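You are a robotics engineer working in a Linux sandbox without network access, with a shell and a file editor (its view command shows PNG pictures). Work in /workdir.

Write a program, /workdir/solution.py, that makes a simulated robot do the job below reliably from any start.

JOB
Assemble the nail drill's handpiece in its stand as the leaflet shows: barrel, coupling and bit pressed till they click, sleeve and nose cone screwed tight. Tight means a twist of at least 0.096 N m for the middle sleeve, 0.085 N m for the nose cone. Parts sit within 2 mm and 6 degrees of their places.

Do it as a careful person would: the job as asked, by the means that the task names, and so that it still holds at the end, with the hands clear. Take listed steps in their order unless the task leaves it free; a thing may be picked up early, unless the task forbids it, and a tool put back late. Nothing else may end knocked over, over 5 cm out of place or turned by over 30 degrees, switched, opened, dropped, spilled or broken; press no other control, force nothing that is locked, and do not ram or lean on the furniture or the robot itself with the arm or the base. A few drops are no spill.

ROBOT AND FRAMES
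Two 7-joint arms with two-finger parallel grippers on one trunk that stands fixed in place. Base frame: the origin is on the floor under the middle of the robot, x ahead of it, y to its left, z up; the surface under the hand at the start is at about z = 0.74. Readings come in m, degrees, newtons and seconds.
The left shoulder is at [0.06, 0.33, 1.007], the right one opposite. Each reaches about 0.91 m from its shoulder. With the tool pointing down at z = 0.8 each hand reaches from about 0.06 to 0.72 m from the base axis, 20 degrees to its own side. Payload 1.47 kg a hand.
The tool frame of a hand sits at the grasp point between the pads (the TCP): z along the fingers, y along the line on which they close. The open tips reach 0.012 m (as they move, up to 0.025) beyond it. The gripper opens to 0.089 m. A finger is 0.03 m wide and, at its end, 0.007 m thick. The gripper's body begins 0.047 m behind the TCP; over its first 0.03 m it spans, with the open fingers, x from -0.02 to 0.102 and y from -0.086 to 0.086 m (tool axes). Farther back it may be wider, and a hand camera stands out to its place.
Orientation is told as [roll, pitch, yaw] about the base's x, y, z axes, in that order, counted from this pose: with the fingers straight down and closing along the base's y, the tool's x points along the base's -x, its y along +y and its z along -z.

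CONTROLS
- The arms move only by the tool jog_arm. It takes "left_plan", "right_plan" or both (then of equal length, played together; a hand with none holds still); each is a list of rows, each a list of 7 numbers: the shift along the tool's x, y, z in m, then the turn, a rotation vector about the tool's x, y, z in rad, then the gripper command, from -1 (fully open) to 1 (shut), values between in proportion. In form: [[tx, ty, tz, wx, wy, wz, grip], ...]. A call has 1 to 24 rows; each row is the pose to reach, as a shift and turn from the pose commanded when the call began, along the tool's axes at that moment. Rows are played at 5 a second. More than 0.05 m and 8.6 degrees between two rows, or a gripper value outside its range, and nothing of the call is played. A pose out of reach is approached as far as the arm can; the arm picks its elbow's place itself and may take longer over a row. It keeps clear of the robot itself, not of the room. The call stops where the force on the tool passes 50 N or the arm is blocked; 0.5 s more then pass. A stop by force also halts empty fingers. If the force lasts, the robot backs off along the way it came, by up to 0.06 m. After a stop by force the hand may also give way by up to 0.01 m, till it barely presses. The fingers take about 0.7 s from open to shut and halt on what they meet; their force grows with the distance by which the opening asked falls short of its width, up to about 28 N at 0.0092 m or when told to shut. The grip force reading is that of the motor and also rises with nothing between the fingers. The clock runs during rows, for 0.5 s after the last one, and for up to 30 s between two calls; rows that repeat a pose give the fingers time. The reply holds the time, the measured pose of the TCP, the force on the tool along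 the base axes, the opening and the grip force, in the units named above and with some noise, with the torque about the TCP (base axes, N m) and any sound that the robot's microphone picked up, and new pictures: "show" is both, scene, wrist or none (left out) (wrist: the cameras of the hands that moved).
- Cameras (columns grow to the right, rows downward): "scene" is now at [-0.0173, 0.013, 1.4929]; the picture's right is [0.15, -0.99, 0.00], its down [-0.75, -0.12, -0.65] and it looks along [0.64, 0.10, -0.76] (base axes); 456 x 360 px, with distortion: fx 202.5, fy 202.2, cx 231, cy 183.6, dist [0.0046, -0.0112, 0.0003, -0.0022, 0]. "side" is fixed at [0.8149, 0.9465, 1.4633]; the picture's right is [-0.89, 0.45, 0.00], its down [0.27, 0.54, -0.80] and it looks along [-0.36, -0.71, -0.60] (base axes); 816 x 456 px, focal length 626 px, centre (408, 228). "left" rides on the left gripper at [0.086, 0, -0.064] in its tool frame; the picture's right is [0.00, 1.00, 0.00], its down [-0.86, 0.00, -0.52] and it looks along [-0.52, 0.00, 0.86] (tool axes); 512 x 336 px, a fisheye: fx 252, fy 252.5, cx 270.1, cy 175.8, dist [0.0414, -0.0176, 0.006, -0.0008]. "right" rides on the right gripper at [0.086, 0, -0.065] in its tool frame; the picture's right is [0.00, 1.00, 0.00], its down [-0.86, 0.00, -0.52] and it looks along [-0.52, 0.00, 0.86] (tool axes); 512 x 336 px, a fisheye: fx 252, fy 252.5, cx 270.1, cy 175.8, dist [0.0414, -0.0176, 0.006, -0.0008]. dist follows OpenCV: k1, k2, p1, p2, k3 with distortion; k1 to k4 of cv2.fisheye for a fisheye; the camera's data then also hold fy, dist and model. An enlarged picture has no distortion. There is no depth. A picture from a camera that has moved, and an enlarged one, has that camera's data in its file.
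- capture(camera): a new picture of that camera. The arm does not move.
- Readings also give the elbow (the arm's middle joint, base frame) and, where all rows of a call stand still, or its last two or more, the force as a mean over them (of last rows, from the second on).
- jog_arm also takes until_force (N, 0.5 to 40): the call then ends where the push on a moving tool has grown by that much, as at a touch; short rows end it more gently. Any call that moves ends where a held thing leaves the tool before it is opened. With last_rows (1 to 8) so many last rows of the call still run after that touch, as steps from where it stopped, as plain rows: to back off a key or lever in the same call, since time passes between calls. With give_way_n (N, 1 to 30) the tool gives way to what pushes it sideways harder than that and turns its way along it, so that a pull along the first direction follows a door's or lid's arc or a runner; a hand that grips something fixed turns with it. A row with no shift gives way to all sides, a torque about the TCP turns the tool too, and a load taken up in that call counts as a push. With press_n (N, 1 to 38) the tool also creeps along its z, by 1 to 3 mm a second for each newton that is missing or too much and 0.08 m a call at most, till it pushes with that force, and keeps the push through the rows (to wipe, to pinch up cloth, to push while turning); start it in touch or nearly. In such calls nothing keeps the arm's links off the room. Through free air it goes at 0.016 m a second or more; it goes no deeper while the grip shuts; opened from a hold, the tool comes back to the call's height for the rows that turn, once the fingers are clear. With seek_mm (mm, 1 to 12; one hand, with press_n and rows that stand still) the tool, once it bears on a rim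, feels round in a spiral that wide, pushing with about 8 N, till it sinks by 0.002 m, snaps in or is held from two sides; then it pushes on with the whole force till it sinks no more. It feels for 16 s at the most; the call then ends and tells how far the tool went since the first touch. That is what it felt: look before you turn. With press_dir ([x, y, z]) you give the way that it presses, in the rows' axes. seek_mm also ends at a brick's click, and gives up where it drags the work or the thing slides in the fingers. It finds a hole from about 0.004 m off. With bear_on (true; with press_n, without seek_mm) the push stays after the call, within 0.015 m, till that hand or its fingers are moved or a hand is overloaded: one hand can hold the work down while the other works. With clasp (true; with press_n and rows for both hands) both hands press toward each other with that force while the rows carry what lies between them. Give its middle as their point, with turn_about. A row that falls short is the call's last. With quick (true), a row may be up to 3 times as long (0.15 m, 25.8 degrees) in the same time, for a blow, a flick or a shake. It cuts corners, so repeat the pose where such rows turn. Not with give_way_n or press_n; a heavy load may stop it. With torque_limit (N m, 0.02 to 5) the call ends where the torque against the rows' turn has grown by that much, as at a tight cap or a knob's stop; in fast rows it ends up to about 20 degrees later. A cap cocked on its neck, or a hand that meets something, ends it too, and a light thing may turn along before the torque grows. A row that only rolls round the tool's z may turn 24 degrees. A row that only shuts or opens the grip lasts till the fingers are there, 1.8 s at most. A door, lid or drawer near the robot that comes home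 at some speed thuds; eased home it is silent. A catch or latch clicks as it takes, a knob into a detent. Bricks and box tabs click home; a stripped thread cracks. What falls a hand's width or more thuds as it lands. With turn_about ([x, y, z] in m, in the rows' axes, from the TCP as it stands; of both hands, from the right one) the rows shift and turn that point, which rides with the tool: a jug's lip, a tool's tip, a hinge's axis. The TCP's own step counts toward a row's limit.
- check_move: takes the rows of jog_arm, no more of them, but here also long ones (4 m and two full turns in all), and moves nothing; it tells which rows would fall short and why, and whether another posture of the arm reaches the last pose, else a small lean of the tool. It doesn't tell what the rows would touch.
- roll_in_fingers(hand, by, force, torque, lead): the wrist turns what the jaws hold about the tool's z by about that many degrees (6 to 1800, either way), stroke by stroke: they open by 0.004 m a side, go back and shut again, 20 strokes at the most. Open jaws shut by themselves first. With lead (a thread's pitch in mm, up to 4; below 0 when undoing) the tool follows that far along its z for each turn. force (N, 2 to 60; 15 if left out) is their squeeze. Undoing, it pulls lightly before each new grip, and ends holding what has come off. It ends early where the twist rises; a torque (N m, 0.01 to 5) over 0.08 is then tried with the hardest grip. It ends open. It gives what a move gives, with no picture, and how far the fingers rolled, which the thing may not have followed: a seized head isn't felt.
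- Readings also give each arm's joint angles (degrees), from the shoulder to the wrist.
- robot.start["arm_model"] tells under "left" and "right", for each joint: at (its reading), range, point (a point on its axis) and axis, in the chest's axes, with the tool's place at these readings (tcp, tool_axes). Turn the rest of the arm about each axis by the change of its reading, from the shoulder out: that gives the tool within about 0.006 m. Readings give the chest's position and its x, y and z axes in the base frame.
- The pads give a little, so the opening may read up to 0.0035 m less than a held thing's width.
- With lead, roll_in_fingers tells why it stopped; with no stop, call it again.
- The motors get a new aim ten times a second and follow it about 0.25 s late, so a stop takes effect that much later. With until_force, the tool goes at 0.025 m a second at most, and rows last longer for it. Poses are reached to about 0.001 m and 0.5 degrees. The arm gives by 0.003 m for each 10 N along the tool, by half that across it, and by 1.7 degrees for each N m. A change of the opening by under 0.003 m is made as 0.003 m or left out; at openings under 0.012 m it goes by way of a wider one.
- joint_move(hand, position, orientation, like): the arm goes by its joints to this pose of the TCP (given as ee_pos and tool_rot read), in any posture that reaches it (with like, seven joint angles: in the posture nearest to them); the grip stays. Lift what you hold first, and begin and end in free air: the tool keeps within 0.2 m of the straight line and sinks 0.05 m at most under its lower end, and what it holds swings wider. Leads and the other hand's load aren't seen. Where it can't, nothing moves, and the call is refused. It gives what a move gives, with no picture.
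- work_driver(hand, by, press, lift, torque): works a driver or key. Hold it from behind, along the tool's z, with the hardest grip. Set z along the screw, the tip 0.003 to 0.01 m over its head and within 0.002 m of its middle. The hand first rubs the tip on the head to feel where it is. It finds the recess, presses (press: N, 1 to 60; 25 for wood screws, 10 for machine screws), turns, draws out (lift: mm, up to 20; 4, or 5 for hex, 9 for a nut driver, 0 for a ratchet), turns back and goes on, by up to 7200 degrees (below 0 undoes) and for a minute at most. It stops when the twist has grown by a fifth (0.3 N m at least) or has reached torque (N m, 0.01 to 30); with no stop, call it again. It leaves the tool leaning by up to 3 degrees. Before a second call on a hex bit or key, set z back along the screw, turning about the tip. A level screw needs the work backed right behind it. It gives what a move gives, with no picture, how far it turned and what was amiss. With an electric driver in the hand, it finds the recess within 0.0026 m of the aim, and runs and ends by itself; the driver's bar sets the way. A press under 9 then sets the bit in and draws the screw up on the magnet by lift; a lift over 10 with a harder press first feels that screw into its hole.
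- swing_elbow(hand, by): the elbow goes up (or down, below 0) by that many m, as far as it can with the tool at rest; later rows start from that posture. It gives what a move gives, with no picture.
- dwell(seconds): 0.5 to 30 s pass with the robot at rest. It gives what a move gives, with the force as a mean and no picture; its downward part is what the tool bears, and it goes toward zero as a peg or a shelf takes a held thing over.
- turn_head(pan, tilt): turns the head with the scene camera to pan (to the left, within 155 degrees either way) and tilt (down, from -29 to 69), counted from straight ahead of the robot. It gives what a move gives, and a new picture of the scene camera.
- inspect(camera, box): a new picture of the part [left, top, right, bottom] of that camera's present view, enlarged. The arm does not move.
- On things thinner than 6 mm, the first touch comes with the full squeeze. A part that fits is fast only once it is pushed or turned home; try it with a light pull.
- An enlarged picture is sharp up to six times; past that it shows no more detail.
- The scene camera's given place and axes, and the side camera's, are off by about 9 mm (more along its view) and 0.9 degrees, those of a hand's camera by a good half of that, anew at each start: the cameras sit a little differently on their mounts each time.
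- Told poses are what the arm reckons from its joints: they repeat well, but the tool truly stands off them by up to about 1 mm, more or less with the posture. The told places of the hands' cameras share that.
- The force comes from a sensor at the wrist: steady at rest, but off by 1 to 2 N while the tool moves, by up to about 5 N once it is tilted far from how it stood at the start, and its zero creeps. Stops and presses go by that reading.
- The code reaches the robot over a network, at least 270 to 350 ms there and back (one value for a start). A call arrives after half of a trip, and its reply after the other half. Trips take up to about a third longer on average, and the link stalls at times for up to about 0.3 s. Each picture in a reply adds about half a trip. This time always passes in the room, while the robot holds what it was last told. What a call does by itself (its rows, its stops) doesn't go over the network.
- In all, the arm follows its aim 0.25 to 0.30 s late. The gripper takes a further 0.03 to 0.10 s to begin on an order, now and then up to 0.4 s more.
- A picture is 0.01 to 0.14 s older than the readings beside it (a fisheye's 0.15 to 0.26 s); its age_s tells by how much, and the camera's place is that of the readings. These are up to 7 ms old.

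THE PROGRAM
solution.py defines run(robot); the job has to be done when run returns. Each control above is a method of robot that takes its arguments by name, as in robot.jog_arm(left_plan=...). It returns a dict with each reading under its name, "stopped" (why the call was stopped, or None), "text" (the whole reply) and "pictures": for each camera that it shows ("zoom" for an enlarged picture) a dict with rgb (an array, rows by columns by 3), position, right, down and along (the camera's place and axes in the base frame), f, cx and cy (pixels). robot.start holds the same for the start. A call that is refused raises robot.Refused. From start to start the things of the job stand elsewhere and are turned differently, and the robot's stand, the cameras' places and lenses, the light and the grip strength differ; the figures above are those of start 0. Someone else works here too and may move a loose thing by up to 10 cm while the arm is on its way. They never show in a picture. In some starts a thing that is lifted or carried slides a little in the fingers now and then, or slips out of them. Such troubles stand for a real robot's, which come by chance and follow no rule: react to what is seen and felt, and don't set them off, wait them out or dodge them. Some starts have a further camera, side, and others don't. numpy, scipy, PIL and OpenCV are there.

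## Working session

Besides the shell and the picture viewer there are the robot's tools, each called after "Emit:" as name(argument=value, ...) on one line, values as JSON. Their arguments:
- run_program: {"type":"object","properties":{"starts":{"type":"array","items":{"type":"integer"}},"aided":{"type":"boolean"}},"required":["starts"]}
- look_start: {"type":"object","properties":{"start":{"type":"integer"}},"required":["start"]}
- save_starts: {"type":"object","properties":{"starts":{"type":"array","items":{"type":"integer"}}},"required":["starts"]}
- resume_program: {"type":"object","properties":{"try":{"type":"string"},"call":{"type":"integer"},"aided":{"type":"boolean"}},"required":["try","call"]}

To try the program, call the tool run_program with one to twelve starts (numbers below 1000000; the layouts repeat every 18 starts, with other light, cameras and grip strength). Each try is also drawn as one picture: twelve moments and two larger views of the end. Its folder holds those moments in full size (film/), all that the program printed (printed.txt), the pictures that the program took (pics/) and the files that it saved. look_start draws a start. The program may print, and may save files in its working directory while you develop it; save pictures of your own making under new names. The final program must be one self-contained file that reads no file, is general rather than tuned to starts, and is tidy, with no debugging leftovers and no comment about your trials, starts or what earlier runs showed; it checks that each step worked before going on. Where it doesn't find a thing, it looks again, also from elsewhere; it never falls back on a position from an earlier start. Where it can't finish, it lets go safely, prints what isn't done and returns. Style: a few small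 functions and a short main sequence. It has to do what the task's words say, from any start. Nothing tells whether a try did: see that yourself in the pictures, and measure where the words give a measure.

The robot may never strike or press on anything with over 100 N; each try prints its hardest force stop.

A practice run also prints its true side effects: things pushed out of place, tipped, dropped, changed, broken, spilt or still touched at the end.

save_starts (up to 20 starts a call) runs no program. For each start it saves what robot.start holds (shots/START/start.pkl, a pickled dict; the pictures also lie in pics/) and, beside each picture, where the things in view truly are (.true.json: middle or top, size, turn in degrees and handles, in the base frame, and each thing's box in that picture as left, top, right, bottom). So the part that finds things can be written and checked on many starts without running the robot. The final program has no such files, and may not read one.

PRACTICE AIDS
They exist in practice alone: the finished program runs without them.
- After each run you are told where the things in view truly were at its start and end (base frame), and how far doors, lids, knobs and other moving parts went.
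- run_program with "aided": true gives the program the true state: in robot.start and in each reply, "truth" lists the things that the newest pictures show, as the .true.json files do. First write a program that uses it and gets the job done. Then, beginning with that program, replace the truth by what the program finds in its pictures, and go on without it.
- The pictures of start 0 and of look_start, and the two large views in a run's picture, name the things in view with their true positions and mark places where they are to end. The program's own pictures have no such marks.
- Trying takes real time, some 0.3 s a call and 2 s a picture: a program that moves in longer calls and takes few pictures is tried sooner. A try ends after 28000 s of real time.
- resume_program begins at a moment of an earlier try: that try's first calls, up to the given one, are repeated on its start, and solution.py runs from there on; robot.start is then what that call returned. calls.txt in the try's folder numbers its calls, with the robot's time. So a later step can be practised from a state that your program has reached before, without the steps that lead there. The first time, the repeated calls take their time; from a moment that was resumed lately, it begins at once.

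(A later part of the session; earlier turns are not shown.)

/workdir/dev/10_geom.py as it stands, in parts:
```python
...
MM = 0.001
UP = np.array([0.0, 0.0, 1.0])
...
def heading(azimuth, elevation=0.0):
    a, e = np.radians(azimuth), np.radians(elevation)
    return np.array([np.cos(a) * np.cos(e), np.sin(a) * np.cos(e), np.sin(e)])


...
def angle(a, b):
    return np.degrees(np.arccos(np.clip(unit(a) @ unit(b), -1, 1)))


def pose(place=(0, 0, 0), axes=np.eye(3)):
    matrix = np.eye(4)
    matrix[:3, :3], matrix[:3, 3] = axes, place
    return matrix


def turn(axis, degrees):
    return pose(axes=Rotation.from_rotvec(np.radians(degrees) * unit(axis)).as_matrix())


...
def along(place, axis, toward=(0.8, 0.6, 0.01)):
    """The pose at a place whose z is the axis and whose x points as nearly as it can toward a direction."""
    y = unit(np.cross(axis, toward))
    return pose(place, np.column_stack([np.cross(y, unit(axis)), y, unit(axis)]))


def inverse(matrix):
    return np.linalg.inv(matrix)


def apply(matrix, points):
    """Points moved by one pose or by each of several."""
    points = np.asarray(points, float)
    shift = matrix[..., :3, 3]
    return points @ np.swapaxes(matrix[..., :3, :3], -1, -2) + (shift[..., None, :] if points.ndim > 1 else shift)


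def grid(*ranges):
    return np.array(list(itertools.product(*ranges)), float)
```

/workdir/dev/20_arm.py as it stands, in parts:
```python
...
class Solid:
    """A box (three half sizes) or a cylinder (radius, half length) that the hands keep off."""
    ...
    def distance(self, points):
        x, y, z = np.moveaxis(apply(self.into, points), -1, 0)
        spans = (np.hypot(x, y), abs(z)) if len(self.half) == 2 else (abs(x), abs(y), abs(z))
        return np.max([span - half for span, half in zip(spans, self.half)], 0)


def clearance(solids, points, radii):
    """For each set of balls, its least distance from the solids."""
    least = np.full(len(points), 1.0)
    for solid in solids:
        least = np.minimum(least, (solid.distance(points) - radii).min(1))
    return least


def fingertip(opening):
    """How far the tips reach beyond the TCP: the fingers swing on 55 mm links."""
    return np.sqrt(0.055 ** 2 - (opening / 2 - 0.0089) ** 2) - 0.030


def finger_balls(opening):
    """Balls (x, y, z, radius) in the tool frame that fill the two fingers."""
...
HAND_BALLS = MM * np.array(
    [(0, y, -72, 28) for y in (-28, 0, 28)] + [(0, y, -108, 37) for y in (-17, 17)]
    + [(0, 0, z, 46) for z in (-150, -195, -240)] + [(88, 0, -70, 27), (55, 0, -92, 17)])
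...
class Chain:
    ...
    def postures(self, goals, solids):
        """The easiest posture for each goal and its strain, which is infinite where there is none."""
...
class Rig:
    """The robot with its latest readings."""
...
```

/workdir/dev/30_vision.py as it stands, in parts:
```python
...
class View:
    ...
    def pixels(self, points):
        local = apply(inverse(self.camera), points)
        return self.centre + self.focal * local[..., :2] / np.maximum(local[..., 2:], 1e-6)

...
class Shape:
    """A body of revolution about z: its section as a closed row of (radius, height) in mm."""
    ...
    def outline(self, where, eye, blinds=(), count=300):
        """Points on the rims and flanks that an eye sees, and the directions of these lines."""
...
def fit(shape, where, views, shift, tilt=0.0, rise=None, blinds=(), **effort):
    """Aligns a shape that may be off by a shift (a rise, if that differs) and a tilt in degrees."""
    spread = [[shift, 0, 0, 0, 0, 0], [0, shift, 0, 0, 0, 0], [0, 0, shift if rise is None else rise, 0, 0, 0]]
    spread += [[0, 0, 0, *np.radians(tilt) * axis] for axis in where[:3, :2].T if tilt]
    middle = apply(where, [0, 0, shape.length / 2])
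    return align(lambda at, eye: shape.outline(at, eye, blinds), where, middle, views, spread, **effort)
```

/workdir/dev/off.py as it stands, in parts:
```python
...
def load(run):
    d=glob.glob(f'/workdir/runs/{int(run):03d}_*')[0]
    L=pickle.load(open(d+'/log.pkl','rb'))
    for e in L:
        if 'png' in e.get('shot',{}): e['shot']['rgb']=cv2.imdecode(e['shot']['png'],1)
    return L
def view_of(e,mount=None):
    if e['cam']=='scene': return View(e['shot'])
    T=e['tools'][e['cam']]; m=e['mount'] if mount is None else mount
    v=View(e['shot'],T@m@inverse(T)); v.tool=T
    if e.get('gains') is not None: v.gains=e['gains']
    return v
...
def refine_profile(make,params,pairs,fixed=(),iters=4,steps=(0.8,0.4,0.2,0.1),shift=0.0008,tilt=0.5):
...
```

View /tmp/a.png

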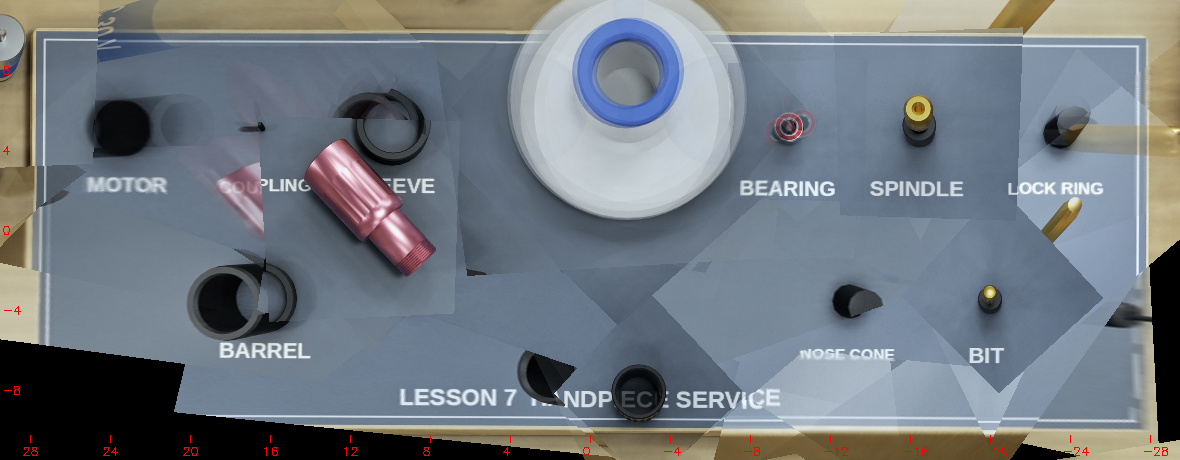

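```bash
cd /workdir; rm -f /tmp/a.png; cat > /tmp/t.py <<'E'
exec(open('dev/off.py').read())
L=load(6); M=pickle.load(open('/tmp/m6.pkl','rb'))
B=np.array([0.603,-0.053,0.7485])
for n,(x,y,r,ri,h) in dict(motor=(50,235,14.5,10.5,12),sleeve=(50,100,18,14.5,6),barrel=(-35,165,17.5,14,8),ring=(50,-235,8.5,0,5),cone=(-35,-130,8.5,0,5),spindle=(50,-165,7.5,3.5,22),bit=(-36,-200,5.7,1.6,13)).items():
    c=B+np.array([x,y,0])*MM
    V=[view_of(e,M[e['cam']]) for e in L]; V=[v for v in V if (abs(v.pixels(c)-256)<200).all() and apply(inverse(v.camera),c)[2]>0]
    make=lambda r,ri,h:[(ri,0),(r,0),(r,h),(ri,h)]
    W,s=fit(Shape(*make(r,ri,h)),pose(c),V,0.001,rise=0.0003)
    print(n,len(V),((W[:3,3]-B)*1e3).round(1),round(s,2),end=' ')
    if V: refine_profile(make,dict(r=r,ri=ri,h=h),[(v,W) for v in V],fixed=['ri'] if ri==0 else [],iters=3,steps=(1.6,.8,.4,.2),shift=0.0005,tilt=0)
for s in range(18):
    import json
    for f in glob.glob(f'shots/{s}/pics/*.true.json'):
        T={t['name']:t for t in json.load(open(f))['things']}
        if 'leaflet' in T: print(s,T['leaflet']); break
# leaflet plane from run 2/6 pictures
E
python3 /tmp/t.py
```

```text
motor 2 [ 50.4 233.7  -0.6] 0.4 0.604 [(9.7, 0), (14.1, 0), (14.1, 12), (9.7, 12)]
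sleeve 4 [ 50.7 100.8   0.5] 0.31 0.428 [(13.9, 0), (18.2, 0), (18.2, 6.4), (13.9, 6.4)]
barrel 1 [-34.  165.2  -0.4] 0.61 0.623 [(14.2, 0), (17.5, 0), (17.5, 8), (14.2, 8)]
ring 3 [  48.9 -234.8    0.9] 0.36 0.507 [(0, 0), (8.5, 0), (8.5, 5.4), (0, 5.4)]
cone 2 [ -35.5 -129.3    1. ] 0.53 0.555 [(0, 0), (8.3, 0), (8.3, 5), (0, 5)]
spindle 6 [  48.7 -164.8   -0. ] 0.49 Traceback (most recent call last):
  File "/tmp/t.py", line 10, in <module>
    if V: refine_profile(make,dict(r=r,ri=ri,h=h),[(v,W) for v in V],fixed=['ri'] if ri==0 else [],iters=3,steps=(1.6,.8,.4,.2),shift=0.0005,tilt=0)
          ~~~~~~~~~~~~~~^^^^^^^^^^^^^^^^^^^^^^^^^^^^^^^^^^^^^^^^^^^^^^^^^^^^^^^^^^^^^^^^^^^^^^^^^^^^^^^^^^^^^^^^^^^^^^^^^^^^^^^^^^^^^^^^^^^^^^^^^^^^
  File "<string>", line 59, in refine_profile
  File "<string>", line 51, in total
  File "<string>", line 45, in score
  File "/workdir/dev/30_vision.py", line 63, in outline
    marks += [(r0, z0, a, 0, 0, 1) for a in np.linspace(0, 2 * np.pi, int(2 * np.pi * r0 / spacing), endpoint=False)]
                                            ~~~~~~~~~~~^^^^^^^^^^^^^^^^^^^^^^^^^^^^^^^^^^^^^^^^^^^^^^^^^^^^^^^^^^^^^
    raise ValueError(
        f"Number of samples, {num}, must be non-negative."
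    )
ValueError: Number of samples, -14, must be non-negative.
```

```bash
cd /workdir; cat > dev/40_parts.py <<'E'

# ---------------------------------------------------------------- the kit

class Part(Shape):
    """A part of the handpiece. Heights are in mm: grip is the stretch that the pads may take, seat the height of its
    foot over the stand's when it is home, and entry how far above that it first meets the part below."""

    def __init__(self, name, section, grip=(0, 0), seat=0, entry=0, slack=0, fastening=None, twist_needed=0):
        super().__init__(*section)
        self.name, self.fastening, self.twist_needed = name, fastening, twist_needed
        self.grip, self.seat, self.entry, self.slack = np.multiply(grip, MM), seat * MM, entry * MM, slack * MM
        self.bands = []
        for (r0, z0), (r1, z1) in zip(self.section, self.section[1:]):
            if z1 > z0 and self.bands and abs(max(r0, r1) - self.bands[-1][0]) < 0.9 * MM:
                self.bands[-1] = (max(r0, r1, self.bands[-1][0]), self.bands[-1][1], z1)
            elif z1 > z0:
                self.bands.append((max(r0, r1), z0, z1))

    def solids(self, where):
        return [Solid(where @ pose([0, 0, (z0 + z1) / 2]), r, (z1 - z0) / 2) for r, z0, z1 in self.bands]

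    def middle(self, where):
        return apply(where, [0, 0, self.length / 2])


STAND = Part("stand", [(0, 0), (55, 0), (55, 12), (52, 15), (26, 15), (21, 18.2), (21, 39), (21, 42), (20, 43), (14.9, 43),
                       (13.4, 41.5), (13.4, 39), (13.4, 15), (0, 15)])
BARREL = Part("barrel", [(0, 0), (11.5, 0), (13, 1.5), (13, 8), (13, 32), (13, 34), (13, 36), (13, 38), (13, 40), (13, 42),
                         (13, 44), (13, 46), (13, 52), (11.6, 52), (11.6, 59), (11, 60), (10.4, 60), (9.8, 59.3), (9.8, 8), (0, 8)],
              grip=(2, 52), seat=15, entry=28, fastening="click")
MOTOR = Part("motor", [(0, 0), (9, 0), (9.5, 0.6), (9.5, 6.4), (9.5, 17.7), (9.5, 43.8), (9.5, 60), (8.6, 61), (1.6, 61),
                       (1.6, 68.2), (0.8, 69), (0, 69)], grip=(1, 60), seat=23, entry=52, slack=5)
COUPLING = Part("coupling", [(3, 0), (5.5, 0), (6, 0.5), (6, 17.5), (5.5, 18), (4.4, 18), (3.4, 17), (3.4, 9), (2, 9), (2, 1.1)],
                grip=(0.5, 17.5), seat=84, entry=8, fastening="click")
SLEEVE = Part("sleeve", [(12.2, 0), (13.5, 0), (13.5, 38), (12.5, 40), (9.8, 40), (9.8, 58.4), (9.8, 65.1), (9, 66), (7.4, 66),
                         (7.4, 63), (5, 63), (5, 40), (11.8, 30)],
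              grip=(1, 38), seat=67, entry=8, fastening="screw", twist_needed=0.096)
BEARING = Part("bearing", [(3.8, 0), (6.5, 0), (7, 0.4), (7, 7.4), (6.5, 8), (6, 8), (4.4, 8), (3.8, 8), (3.3, 7.4), (3.3, 0.4)],
               grip=(0.4, 7.4), seat=130, entry=3, slack=1)
SPINDLE = Part("spindle", [(0, 0), (2.2, 0), (3, 0.8), (3, 38), (5.5, 38), (5.5, 54.8), (4.5, 56), (2.5, 56), (1.5, 55),
                           (1.5, 42), (0, 42)], grip=(38, 55), seat=100, entry=38)
RING = Part("lock ring", [(10.8, 0), (12, 0), (12.5, 0.6), (12.5, 17.4), (12, 18), (10.8, 18), (10.2, 17.4), (10.2, 0.6)],
            grip=(0.6, 17.4), seat=107, entry=26, slack=2)
CONE = Part("nose cone", [(10.8, 0), (11.9, 0), (12.5, 0.6), (12.5, 14), (7.7, 28.5), (7.2, 29), (5.9, 29), (5.9, 20),
                          (10.1, 8.5), (10.1, 0.6)], grip=(0.6, 14), seat=125, entry=8, fastening="screw", twist_needed=0.085)
BIT = Part("bit", [(0, 0), (0.7, 0), (1.2, 0.6), (1.2, 21), (1.65, 21), (1.65, 23.7), (2.2, 24.2), (3.2, 25.2), (3.2, 38.4),
                   (2.4, 40), (0, 40)], grip=(25, 38.5), seat=142, entry=14, fastening="click")
LEAFLET_ORDER = [BARREL, MOTOR, COUPLING, SLEEVE, BEARING, SPINDLE, RING, CONE, BIT]

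# The lesson board's half sizes, and its holders as x, y from its middle, radius, bore and height in mm.
BOARD = np.array([0.1, 0.28, 0.0045])
HOLDERS = {MOTOR: (50, 235, 14.2, 9.8, 12), COUPLING: (50, 165, 1.4, 0, 7), SLEEVE: (50, 100, 18.2, 14, 7),
           BARREL: (-35, 165, 17.5, 14, 8), BEARING: (50, -100, 4.7, 0, 7), SPINDLE: (50, -165, 7.7, 3.4, 22),
           RING: (50, -235, 8.5, 0, 5.5), CONE: (-35, -130, 8.5, 0, 5.5), BIT: (-35, -200, 5.7, 1.6, 13)}
STAND_FOOT = 3 * MM
LEAFLET_HALF_WIDTH, LEAFLET_SLANT, LEAFLET_LEAN = 0.21, 0.3, 27


class Bench:
    """What has been seen on the table. The board's pose is that of its top, the leaflet's that of its lower edge."""

    def __init__(self):
        self.table, self.stand, self.board, self.leaflet = 0.74, None, None, None
        self.cloth, self.loose, self.fitted = [], {}, {STAND: 0.0}

    def fixtures(self):
        sheet = self.leaflet @ turn([0, 1, 0], LEAFLET_LEAN) @ pose([0.06, 0, LEAFLET_SLANT / 2])
        solids = [Solid(pose([0.8, 0, self.table - 0.1]), 0.6, 1.0, 0.1), Solid(self.board @ pose([0, 0, -BOARD[2]]), *BOARD),
                  Solid(sheet, 0.06, LEAFLET_HALF_WIDTH, LEAFLET_SLANT / 2)]
        for x, y, radius, _, height in MM * np.array(list(HOLDERS.values())):
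            solids.append(Solid(self.board @ pose([x, y, height / 2]), radius, height / 2))
        return solids

    def stack(self, stand=None, without=None):
        stand = self.stand if stand is None else stand
        return [solid for part, height in self.fitted.items() if part is not without
                for solid in part.solids(stand @ pose([0, 0, height]))]

    def solids(self, without=None):
        loose = [solid for part, where in self.loose.items() if part is not without for solid in part.solids(where)]
        return self.fixtures() + self.cloth + self.stack(without=without) + loose

    def stack_outline(self, stand, eye, blinds):
        """The outline of the topmost parts that are fitted."""
        pieces = [part.outline(stand @ pose([0, 0, height]), eye, blinds + self.stack(stand, part))
                  for part, height in list(self.fitted.items())[-3:]]
        return np.vstack([points for points, _ in pieces]), np.vstack([lines for _, lines in pieces])

    def top(self):
        return max(height + part.length for part, height in self.fitted.items())

E
cat > dev/60_grasp.py <<'E'

# ---------------------------------------------------------------- grasps

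def grasps(part):
    """Ways to take a part between the pads: tool poses in the part's frame, the kind of each (its slant to the
    part's axis and the camera's side), and a cost that is low for a long hold well inside the pads."""
    found, tip = [], fingertip(2 * part.radius)
    heights = np.arange(*part.grip, 0.25 * MM)
    for kind, (slant, roll) in enumerate(itertools.product((0, 15, 30, 45, 60, 75, 90, 105, 135), (0, 180))):
        axes = turn([0, 1, 0], 180 - slant) @ turn(UP, roll)
        step = np.clip(part.length / 16, 0.7 * MM, 3 * MM)
        for height, depth in grid(np.arange(part.grip[0] - 9 * MM, part.grip[1] + 11 * MM, step), [2.5, 4, 6, 9, 13] if slant else [0]):
            tool = pose([0, 0, height]) @ axes @ pose([0, 0, depth * MM - tip])
            x, _, z = apply(inverse(tool), np.outer(heights, UP)).T
            inside = np.minimum.reduce([15 * MM - abs(x), tip - z, z - tip + 36 * MM, (tip - z + 12.6 * MM - abs(x)) / 1.41])
            hold = 0.25 * MM * (inside > 0.7 * MM).sum()
            if hold >= min(7 * MM, 0.4 * (part.grip[1] - part.grip[0])) and inside.max() > 2.4 * MM:
                hidden = max(0.0, 8 * MM - heights[inside > 0].min())
                cost = 8 * MM / min(hold, 22 * MM) + 2 * MM / min(inside.max(), 7 * MM) + 90 * hidden + slant / 150
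                found.append((tool, kind, cost))
    return [np.array(column) for column in zip(*found)]


def hand_room(tools, opening, solids, near):
    """The clearance of the fingers at many tool poses near one point, and that of the rest of the hand, less a margin."""
    close = [solid for solid in solids if solid.distance(near) < 0.11]
    fingers = finger_balls(opening)
    return np.minimum(clearance(close, apply(tools, fingers[:, :3]), fingers[:, 3]),
                      clearance(solids, apply(tools, HAND_BALLS[:, :3]), HAND_BALLS[:, 3]) - 6 * MM)


def spins(where, azimuths):
    """The same body of revolution, turned about its axis."""
    return np.array([where @ turn(UP, azimuth) for azimuth in azimuths])


def plan_grasp(arm, bench, part, docks, dock_costs, slack):
    """The cheapest grasp that suits both where the part lies and one of the docks, the poses in which it may be put
    down. Gives the cost, the tool's pose and posture for picking, and the opening to come with."""
    where, solids = bench.loose[part], bench.solids(without=part)
    relations, kinds, costs = grasps(part)
    width = 2 * max(r for r, z0, z1 in part.bands if z0 < part.grip[1] and z1 > part.grip[0])
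    room = hand_room(pose(slack * UP) @ docks[0] @ relations, width + 3 * MM, solids, docks[0][:3, 3])
    costs = costs + np.where(room > 0.7 * MM, 1.5 * MM / np.clip(room, 0.7 * MM, 4 * MM), np.inf)
    options = []
    for kind in np.unique(kinds[np.isfinite(costs)]):
        usable = np.flatnonzero((kinds == kind) & np.isfinite(costs))
        goals = docks @ relations[usable[costs[usable].argmin()]]
        strain = arm.chain.postures(goals, solids)[1] + dock_costs
        docking = strain[hand_room(goals, width, solids, docks[0][:3, 3]) > -slack].min(initial=np.inf)
        for spin in spins(along(where[:3, 3], where[:3, 2], UP + [0.01, 0, 0]), range(0, 360, 10)) if docking < np.inf else []:
            tools = spin @ relations[usable]
            if tools[0, 2, 2] < -0.25:
                rooms = np.array([hand_room(tools, width + 2 * gap, solids, where[:3, 3]) for gap in (2 * MM, 4.5 * MM)])
                totals = np.where(rooms > 0.8 * MM, costs[usable] + 3 * MM / np.clip(rooms, 0.8 * MM, 4 * MM) + [[0.8], [0]], np.inf)
                wide, best = np.unravel_index(totals.argmin(), totals.shape)
                options.append((totals.min() + 0.5 * docking, tools[best], width + (4 * MM, 9 * MM)[wide]))
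    options = [option for option in options if option[0] < np.inf]
    if not options:
        return np.inf, None, None, None
    totals, tools, openings = (np.array(column) for column in zip(*options))
    joints, strain = arm.chain.postures(tools, solids)
    totals += 0.5 * strain
    for best in np.argsort(totals):
        way = tools[best] @ np.array([pose([0, 0, -back]) for back in (0.005, 0.012, 0.025, 0.04, 0.06)])
        if hand_room(way, openings[best], solids, where[:3, 3]).min() > 0.5 * MM:
            return totals[best], tools[best], joints[best], openings[best]
    return np.inf, None, None, None


def stack_docks(arm, bench, part):
    """The part's seat, turned so that a slanted hand comes from its own side, and the cost of each turn."""
    offsets = np.arange(0, 360, 20)
    seat = along(bench.stand[:3, 3] + part.seat * UP, UP, heading(-arm.side * 35))
    return spins(seat, offsets), np.radians(np.minimum(offsets, 360 - offsets)) ** 2 / 3

E
cat > /tmp/t.py <<'E'
exec(open('dev/off.py').read())
exec(open('dev/fake.py').read())
rig,bench=fake(1); P=pickle.load(open('/tmp/p6.pkl','rb'))
bench.loose={p:P[p.name.split()[-1]] for p in LEAFLET_ORDER}
for p,W in bench.loose.items():
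    if p in (BARREL,COUPLING,SLEEVE): W[2,3]=np.round(W[2,3],3)+(0.002 if p is COUPLING else 0.001)
for part in LEAFLET_ORDER:
    for arm in rig.arms:
        t=time.time(); docks,dc=stack_docks(arm,bench,part)
        c,T,q,w=plan_grasp(arm,bench,part,docks,dc,part.slack+(part.entry if part.fastening=='screw' else 0))
        if T is None: print(part.name,arm.name,'none',round(time.time()-t,1)); continue
        rel=inverse(bench.loose[part])@T; tip=apply(rel,[0,0,fingertip(w)])
        print(part.name,arm.name,round(c,2),'slant',round(angle(rel[:3,2],-UP)),'camup',round(rel[2,0],1),'tip',(np.array([np.hypot(*tip[:2]),tip[2]])*1e3).round(1),'tilt',round(angle(T[:3,2],-UP)),np.degrees(q).round(),round(w,4),round(time.time()-t,1))
    bench.fitted[part]=part.seat; del bench.loose[part]
E
cat > dev/fake.py <<'E'
import json
class FakeRobot:
    def __init__(s,n): s.start=pickle.load(open(f'/workdir/shots/{n}/start.pkl','rb'))
def truth_of(n):
    T={}
    for f in glob.glob(f'/workdir/shots/{n%18}/pics/*.true.json'):
        for t in json.load(open(f))['things']: T[t['name']]=t
    return T
def fake(n):
    rig=Rig(FakeRobot(n)); T=truth_of(n); b=Bench()
    s=T['handpiece stand']['centre']; b.stand=pose([s[0],s[1],0.752])
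    c=T['chuck spindle']['centre']; b.board=pose([c[0]-0.05,c[1]+0.165,0.749]); b.leaflet=pose([c[0]-0.05+0.16,c[1]+0.165,0.74])
    return rig,b
E
time python3 /tmp/t.py
```

```text
barrel left 3.14 slant 60 camup 0.9 tip [ 1.7 43. ] tilt 30 [-12.  50.   7.  78.  22.  71.  49.] 0.035 0.5
barrel right inf slant 45 camup -0.7 tip [ 1.4 42.6] tilt 45 [ 52.  87.  -8.   7.  -2. 111. 158.] 0.035 0.5
motor left 2.85 slant 15 camup 0.3 tip [ 1.  51.4] tilt 15 [  8.  31.   0. 105.   0.  28.  -1.] 0.028 1.0
motor right 3.67 slant 45 camup 0.7 tip [ 9. 61.] tilt 45 [ 37.  67.   9.  59.   7.  10. -20.] 0.028 1.1
coupling left none 0.6
coupling right none 0.6
sleeve left 2.94 slant 60 camup 0.9 tip [ 1.7 24. ] tilt 30 [ 43.  39. -10.  98. -35.  43. -75.] 0.036 0.7
sleeve right 2.93 slant 60 camup -0.9 tip [ 1.7 24. ] tilt 30 [ 28.  39.   8. 107.   8.   5. -18.] 0.036 0.8
bearing left 7.6 slant 75 camup 1.0 tip [ 5.8 16.5] tilt 74 [ 67.  66. -22.  72. -82.  48. 134.] 0.023 0.3
bearing right 5.48 slant 0 camup 0.0 tip [0.  3.3] tilt 1 [13. 41.  4. 89. -3. 51. -0.] 0.023 0.5
spindle left 2.83 slant 30 camup 0.5 tip [ 6.5 47.7] tilt 31 [ 41.  59.   3.  63.   4.  27. -10.] 0.02 1.1
spindle right 2.29 slant 0 camup 0.0 tip [ 0.  40.9] tilt 1 [10. 35.  2. 95. -2. 50.  1.] 0.02 1.2
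lock ring left 2.67 slant 15 camup 0.3 tip [3.2 8.8] tilt 16 [ 28.  34.  14. 110. -10.  21.  -8.] 0.034 1.3
lock ring right 2.49 slant 0 camup 0.0 tip [0.  7.8] tilt 1 [ 29.  25.   0. 117.  -2.  37.  -5.] 0.034 1.5
nose cone left 4.63 slant 105 camup 1.0 tip [ 3.4 19.7] tilt 2 [49. 44.  4. 86. -3. 52. 16.] 0.034 0.6
nose cone right 4.38 slant 60 camup -0.9 tip [1.7 1.5] tilt 47 [  -9.   35.   19.  111.   23.   71. -147.] 0.034 0.6
bit left 2.52 slant 30 camup 0.5 tip [ 1.4 23.6] tilt 31 [ 45.  53.   4.  80.   5.  17. -19.] 0.0154 1.1
bit right 2.23 slant 0 camup 0.0 tip [ 0.  18.2] tilt 3 [  6.  21.   3. 122.  -2.  34.   1.] 0.0154 1.2
real	0m15.507s
user	0m15.477s
sys	0m0.168s
```

```bash
cd /workdir; ls; ls dev runs; cat dev/10_geom.py dev/20_arm.py
```

```text
dev
mk.sh
pics
runs
shots
solution.py
start0
summ.py
dev:
10_geom.py
20_arm.py
30_vision.py
40_parts.py
60_grasp.py
base.py
e1.py
e2.py
e3.py
e4.py
fake.py
hooks.py
off.py
sheet.py

runs:
002_start0
003_start0
004_start0
005_start2
006_start1
import itertools

import cv2
import numpy as np
from scipy.spatial.transform import Rotation

MM = 0.001
UP = np.array([0.0, 0.0, 1.0])
TOOL_DOWN = np.diag([-1.0, 1.0, -1.0])
RANDOM = np.random.default_rng(0)
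norm = np.linalg.norm


class Trouble(Exception):
    """A step did not work out."""


# ---------------------------------------------------------------- geometry

def unit(v):
    return np.asarray(v, float) / norm(v, axis=-1, keepdims=True)


def heading(azimuth, elevation=0.0):
    a, e = np.radians(azimuth), np.radians(elevation)
    return np.array([np.cos(a) * np.cos(e), np.sin(a) * np.cos(e), np.sin(e)])


def azimuth_of(v):
    return np.degrees(np.arctan2(v[1], v[0]))


def angle(a, b):
    return np.degrees(np.arccos(np.clip(unit(a) @ unit(b), -1, 1)))


def pose(place=(0, 0, 0), axes=np.eye(3)):
    matrix = np.eye(4)
    matrix[:3, :3], matrix[:3, 3] = axes, place
    return matrix


def turn(axis, degrees):
    return pose(axes=Rotation.from_rotvec(np.radians(degrees) * unit(axis)).as_matrix())


def twist(six):
    """The pose for a shift and a rotation vector."""
    return pose(six[:3], Rotation.from_rotvec(six[3:6]).as_matrix())


def along(place, axis, toward=(0.8, 0.6, 0.01)):
    """The pose at a place whose z is the axis and whose x points as nearly as it can toward a direction."""
    y = unit(np.cross(axis, toward))
    return pose(place, np.column_stack([np.cross(y, unit(axis)), y, unit(axis)]))


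def inverse(matrix):
    return np.linalg.inv(matrix)


def apply(matrix, points):
    """Points moved by one pose or by each of several."""
    points = np.asarray(points, float)
    shift = matrix[..., :3, 3]
    return points @ np.swapaxes(matrix[..., :3, :3], -1, -2) + (shift[..., None, :] if points.ndim > 1 else shift)


def grid(*ranges):
    return np.array(list(itertools.product(*ranges)), float)


# ---------------------------------------------------------------- solids and clearance

class Solid:
    """A box (three half sizes) or a cylinder (radius, half length) that the hands keep off."""

    def __init__(self, where, *half):
        self.middle, self.into, self.half = where[:3, 3], inverse(where), half

    def distance(self, points):
        x, y, z = np.moveaxis(apply(self.into, points), -1, 0)
        spans = (np.hypot(x, y), abs(z)) if len(self.half) == 2 else (abs(x), abs(y), abs(z))
        return np.max([span - half for span, half in zip(spans, self.half)], 0)


def clearance(solids, points, radii):
    """For each set of balls, its least distance from the solids."""
    least = np.full(len(points), 1.0)
    for solid in solids:
        least = np.minimum(least, (solid.distance(points) - radii).min(1))
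    return least


def fingertip(opening):
    """How far the tips reach beyond the TCP: the fingers swing on 55 mm links."""
    return np.sqrt(0.055 ** 2 - (opening / 2 - 0.0089) ** 2) - 0.030


def finger_balls(opening):
    """Balls (x, y, z, radius) in the tool frame that fill the two fingers."""
    rim = [(x, 3.5) for x in (-11.3, -5.5, 0, 5.5, 11.3)] + [(x, z) for x in (-11.5, 0, 11.5) for z in (9, 15, 22, 30)]
    balls = [(x, 3.5, back, 3.5) for x, back in rim] + [(x, 9, back, 4) for x in (-4, 4) for back in (13, 20, 28)]
    balls += [(0, 13, 44, 13), (0, 29, 56, 12), (0, 38, 68, 12)]
    return np.array([(x * MM, side * (opening / 2 + y * MM), fingertip(opening) - back * MM, r * MM)
                     for x, y, back, r in balls for side in (-1, 1)])


HAND_BALLS = MM * np.array(
    [(0, y, -72, 28) for y in (-28, 0, 28)] + [(0, y, -108, 37) for y in (-17, 17)]
    + [(0, 0, z, 46) for z in (-150, -195, -240)] + [(88, 0, -70, 27), (55, 0, -92, 17)])


def hand_solids(tool, opening):
    """What a hand hides from a camera, and the room that it takes."""
    tip = fingertip(opening)
    solids = [Solid(tool @ pose([0, 0, -0.16]), 0.035, 0.048, 0.113), Solid(tool @ pose([0.088, 0, -0.088]), 0.018, 0.018, 0.018)]
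    for side in (-1, 1):
        for out, back, half in ((3.5, 19, (15, 3.5, 19)), (9.5, 27, (8, 3.5, 19)), (20, 57, (13, 20, 18))):
            solids.append(Solid(tool @ pose([0, side * (opening / 2 + out * MM), tip - back * MM]), *np.multiply(half, MM)))
    return solids


# ---------------------------------------------------------------- arms

class Chain:
    """The kinematics of one arm, for many postures at once."""

    EASY = np.radians([0, 20, 0, 95, 0, 60, 0])
    STRAIN = np.array([0.3, 0.3, 0.6, 0.6, 0.3, 0.2, 0.12])

    def __init__(self, model, chest):
        self.zero, self.limits = np.radians(model["at"]), np.radians(model["range"])
        self.points, self.axes = apply(chest, model["point"]), unit(model["axis"]) @ chest[:3, :3].T
        self.tool = chest @ pose(model["tcp"], Rotation.from_matrix(np.transpose(model["tool_axes"])).as_matrix())

    def forward(self, joints):
        """The tool's poses, and a point on each joint's axis with its direction."""
        link, points, axes = np.tile(np.eye(4), (len(joints), 1, 1)), [], []
        for point, axis, turned in zip(self.points, self.axes, (joints - self.zero).T):
            points.append(apply(link, point))
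            axes.append(link[:, :3, :3] @ axis)
            step = np.tile(np.eye(4), (len(joints), 1, 1))
            step[:, :3, :3] = Rotation.from_rotvec(turned[:, None] * axis).as_matrix()
            step[:, :3, 3] = point - step[:, :3, :3] @ point
            link = link @ step
        return link @ self.tool, np.stack(points, 1), np.stack(axes, 1)

    def solve(self, goals, joints, steps=25):
        """Postures near the given ones that reach the goals, and whether they do."""
        low, high = self.limits[:, 0] + 0.17, self.limits[:, 1] - 0.17
        for step in range(steps):
            tool, points, axes = self.forward(joints)
            spin = Rotation.from_matrix(goals[:, :3, :3] @ tool[:, :3, :3].transpose(0, 2, 1)).as_rotvec()
            error = np.hstack([goals[:, :3, 3] - tool[:, :3, 3], 0.3 * spin])
            rates = np.concatenate([np.cross(axes, tool[:, None, :3, 3] - points), 0.3 * axes], 2)
            if step == 0:
                joints = joints + np.outer((spin * axes[:, 6]).sum(1), np.eye(7)[6])
                continue
            change = (rates @ np.linalg.solve(rates.transpose(0, 2, 1) @ rates + 3e-4 * np.eye(6), error[..., None]))[..., 0]
            joints = joints + change / np.maximum(1, 2.5 * abs(change).max(1, keepdims=True))
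            joints[:, 6] = (joints[:, 6] + np.pi) % (2 * np.pi) - np.pi
            joints[:, :6] = np.clip(joints[:, :6], low[:6], high[:6])
        return joints, (norm(error, axis=1) < 0.5 * MM) & (abs(joints[:, 6]) < high[6])

    def balls(self, joints):
        """Middles and radii of balls that fill the wrist and the forearm."""
        tool, points, axes = self.forward(joints)
        wrist, elbow = points[:, 5], points[:, 3]
        forearm = axes[:, 4] * ((elbow - wrist) * axes[:, 4]).sum(1, keepdims=True)
        middles = [wrist + share * forearm for share in (0, 0.2, 0.4, 0.6, 0.8)] + [(wrist + points[:, 6]) / 2, elbow]
        return np.stack(middles, 1), np.array([0.068, 0.068, 0.06, 0.055, 0.055, 0.055, 0.075])

    def postures(self, goals, solids):
        """The easiest posture for each goal and its strain, which is infinite where there is none."""
        reach = goals[:, :3, 3] - 0.25 * goals[:, :3, 2] - self.points[0]
        seeds = np.radians([[0, 20, 0, 95, 0, 60, 0], [-25, 25, 25, 95, 90, 50, 0], [25, 25, -25, 95, -90, 50, 0],
                            [25, 25, -25, 95, 90, 50, 0], [-25, 25, 25, 95, -90, 50, 0]])
        joints = np.tile(seeds, (len(goals), 1))
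        joints[:, 0] += np.repeat(np.arctan2(reach[:, 1], reach[:, 0]) * self.axes[0, 2], len(seeds))
        joints, reached = self.solve(np.repeat(goals, len(seeds), 0), joints)
        strain = (joints - self.EASY) ** 2 @ self.STRAIN + 8 * np.maximum(0, 0.75 - joints[:, 3])
        strain[~reached | (clearance(solids, *self.balls(joints)) < 0.02)] = np.inf
        best = np.arange(len(goals)) * len(seeds) + strain.reshape(len(goals), -1).argmin(1)
        return joints[best], strain[best]


class Rig:
    """The robot with its latest readings."""

    def __init__(self, robot):
        self.robot, self.readings = robot, dict(robot.start)
        self.left, self.right = Arm(self, "left", 1), Arm(self, "right", -1)
        self.left.other, self.right.other = self.right, self.left
        self.arms = [self.left, self.right]

    def call(self, control, **arguments):
        try:
            reply = getattr(self.robot, control)(**arguments)
        except self.robot.Refused as refusal:
            raise Trouble(f"{control} was refused: {refusal}") from refusal
        self.readings.update(reply)
        return reply


class Arm:
    OPEN = 0.0888
    CAMERA = pose([0.086, 0, -0.0645], np.transpose([[0, 1, 0], [-0.8565, 0, -0.5161], [-0.5161, 0, 0.8565]]))

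    def __init__(self, rig, name, side):
        start = rig.readings
        self.rig, self.name, self.side, self.other = rig, name, side, None
        self.chain = Chain(start["arm_model"][name], pose(start["chest position"], np.transpose(start["chest axes"])))
        self.lens = start["pictures"][name]
        self.mount_error = np.eye(4)
        self.asked = self.OPEN
        self.load = np.zeros((0, 4))

    def reading(self, key):
        return np.array(self.rig.readings[f"{self.name}_{key}"], float)

    @property
    def tool(self):
        axes = Rotation.from_euler("xyz", self.reading("tool_rot"), degrees=True).as_matrix() @ TOOL_DOWN
        return pose(self.reading("ee_pos"), axes)

    @property
    def joints(self):
        return np.radians(self.reading("joint angles"))

    @property
    def opening(self):
        return float(self.reading("width"))

    def solids(self):
        middles, radii = self.chain.balls(self.joints[None])
        return hand_solids(self.tool, self.opening) + [Solid(pose(m), r, r) for m, r in zip(middles[0], radii)]

    def room(self, tools, solids):
        """How far the hand, with what it holds, stays from the solids at each of the tool poses."""
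        balls = np.vstack([finger_balls(self.opening), HAND_BALLS, self.load])
        return clearance(solids, apply(tools, balls[:, :3]), balls[:, 3])

    def jog(self, *goals, opening=None, pace=0.035, hold=0, **options):
        """Moves the tool in straight lines through the goals; hold repeats the last one."""
        self.asked = self.asked if opening is None else opening
        grip = float(np.clip(1 - 2 * self.asked / self.OPEN, -1, 1))
        path, last = [], self.tool
        for goal in goals or [last]:
            way = inverse(last) @ goal
            whole = np.r_[way[:3, 3], Rotation.from_matrix(way[:3, :3]).as_rotvec()]
            count = int(max(1, np.ceil(norm(whole[:3]) / pace), np.ceil(norm(whole[3:]) / 0.12)))
            path += [last @ twist(whole * step / count) for step in range(1, count + 1)]
            last = goal
        path += [last] * hold
        for first in range(0, len(path), 24):
            ways = inverse(self.tool) @ np.array(path[first:first + 24])
            rows = np.column_stack([ways[:, :3, 3], Rotation.from_matrix(ways[:, :3, :3]).as_rotvec(), [grip] * len(ways)])
            reply = self.rig.call("jog_arm", **{f"{self.name}_plan": rows.tolist()}, **options)
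            if reply["stopped"]:
                break
        return reply

    def shifted(self, shift):
        return pose(shift) @ self.tool

    def swing(self, joints):
        """Goes to a posture along the straight line between the joint angles."""
        start = self.joints
        count = int(np.ceil((abs(joints - start) * [1, 1, 1, 1, 0.7, 0.7, 0.2]).max() / 0.9))
        for posture in np.linspace(start, joints, count + 1)[1:]:
            tool = self.chain.forward(posture[None])[0][0]
            orientation = Rotation.from_matrix(tool[:3, :3] @ TOOL_DOWN).as_euler("xyz", degrees=True)
            self.rig.call("joint_move", hand=self.name, position=tool[:3, 3].tolist(),
                          orientation=orientation.tolist(), like=np.degrees(posture).tolist())

    def travel(self, goal, joints, solids):
        """Goes to a pose in free air, lifting and drawing back as far as the way needs."""
        solids = solids + self.other.solids()
        ends = np.array([self.tool, goal])
        for up, back in ((0, 0), (0.04, 0), (0.09, 0.02), (0.15, 0.06), (0.22, 0.1), (0.26, 0.2)):
            raised = ends.copy()
            raised[:, 2, 3] = np.maximum(ends[:, 2, 3], ends[:, 2, 3].min() + up)
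            raised[:, 0, 3] -= np.clip(ends[:, 0, 3] - 0.4, 0, back)
            postures, reached = self.chain.solve(raised, np.array([self.joints, joints]))
            path = np.linspace(*postures, 30)
            rises = np.concatenate([np.linspace(end, top, 8) for end, top in zip(ends, raised)])
            if (reached.all() and self.room(self.chain.forward(path)[0], solids).min() > 0.02
                    and clearance(solids, *self.chain.balls(path)).min() > 0.015
                    and self.room(rises, solids).min() > min(0.008, self.room(ends, solids).min() - MM)):
                break
        else:
            raise Trouble(f"the {self.name} hand finds no clear way")
        if norm(raised[0] - ends[0]) > MM:
            self.jog(raised[0])
        self.swing(postures[1])
        if norm(raised[1] - ends[1]) > MM:
            self.jog(goal)

    def reach(self, goals, solids, costs=0.0, room=0.025):
        """Goes to the easiest of several poses and tells which one it was."""
        goals, everything = np.array(goals), solids + self.other.solids()
        joints, strain = self.chain.postures(goals, everything)
        strain = strain + costs + 0.1 * abs(joints - self.joints).max(1)
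        strain[self.room(goals, everything) < room] = np.inf
        for best in np.argsort(strain)[:min(6, np.isfinite(strain).sum())]:
            try:
                self.travel(goals[best], joints[best], solids)
                return best
            except Trouble:
                continue
        raise Trouble(f"the {self.name} hand cannot get there")

    def looks(self, target, direction, distance, rolls=range(0, 360, 45)):
        """Tool poses from which the camera, standing off in a direction, sees the target clear of the fingers."""
        camera = along(target + distance * direction, -direction, -UP) @ turn(UP, -90)
        return [camera @ turn(UP, roll) @ turn([1, 0, 0], -8) @ inverse(self.CAMERA) for roll in rolls]

    def picture(self, target, size):
        """An enlarged picture, some size across, of a point."""
        x, y, z = apply(inverse(self.tool @ self.mount_error @ self.CAMERA), target)
        off = np.arctan2(np.hypot(x, y), z)
        off *= 1 + np.polyval([*self.lens["dist"][::-1], 0], off ** 2)
        middle = [self.lens["cx"], self.lens["cy"]] + self.lens["f"] * off * unit([x, y])
        half = np.clip(self.lens["f"] * np.arctan(size / 2 / norm([x, y, z])), 43, 165)
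        middle = np.clip(middle, half, np.subtract(self.lens["rgb"].shape[1::-1], half))
        box = np.r_[middle - half, middle + half].round().astype(int).tolist()
        shot = self.rig.call("inspect", camera=self.name, box=box)["pictures"]["zoom"]
        return View(shot, self.tool @ self.mount_error @ inverse(self.tool))
```

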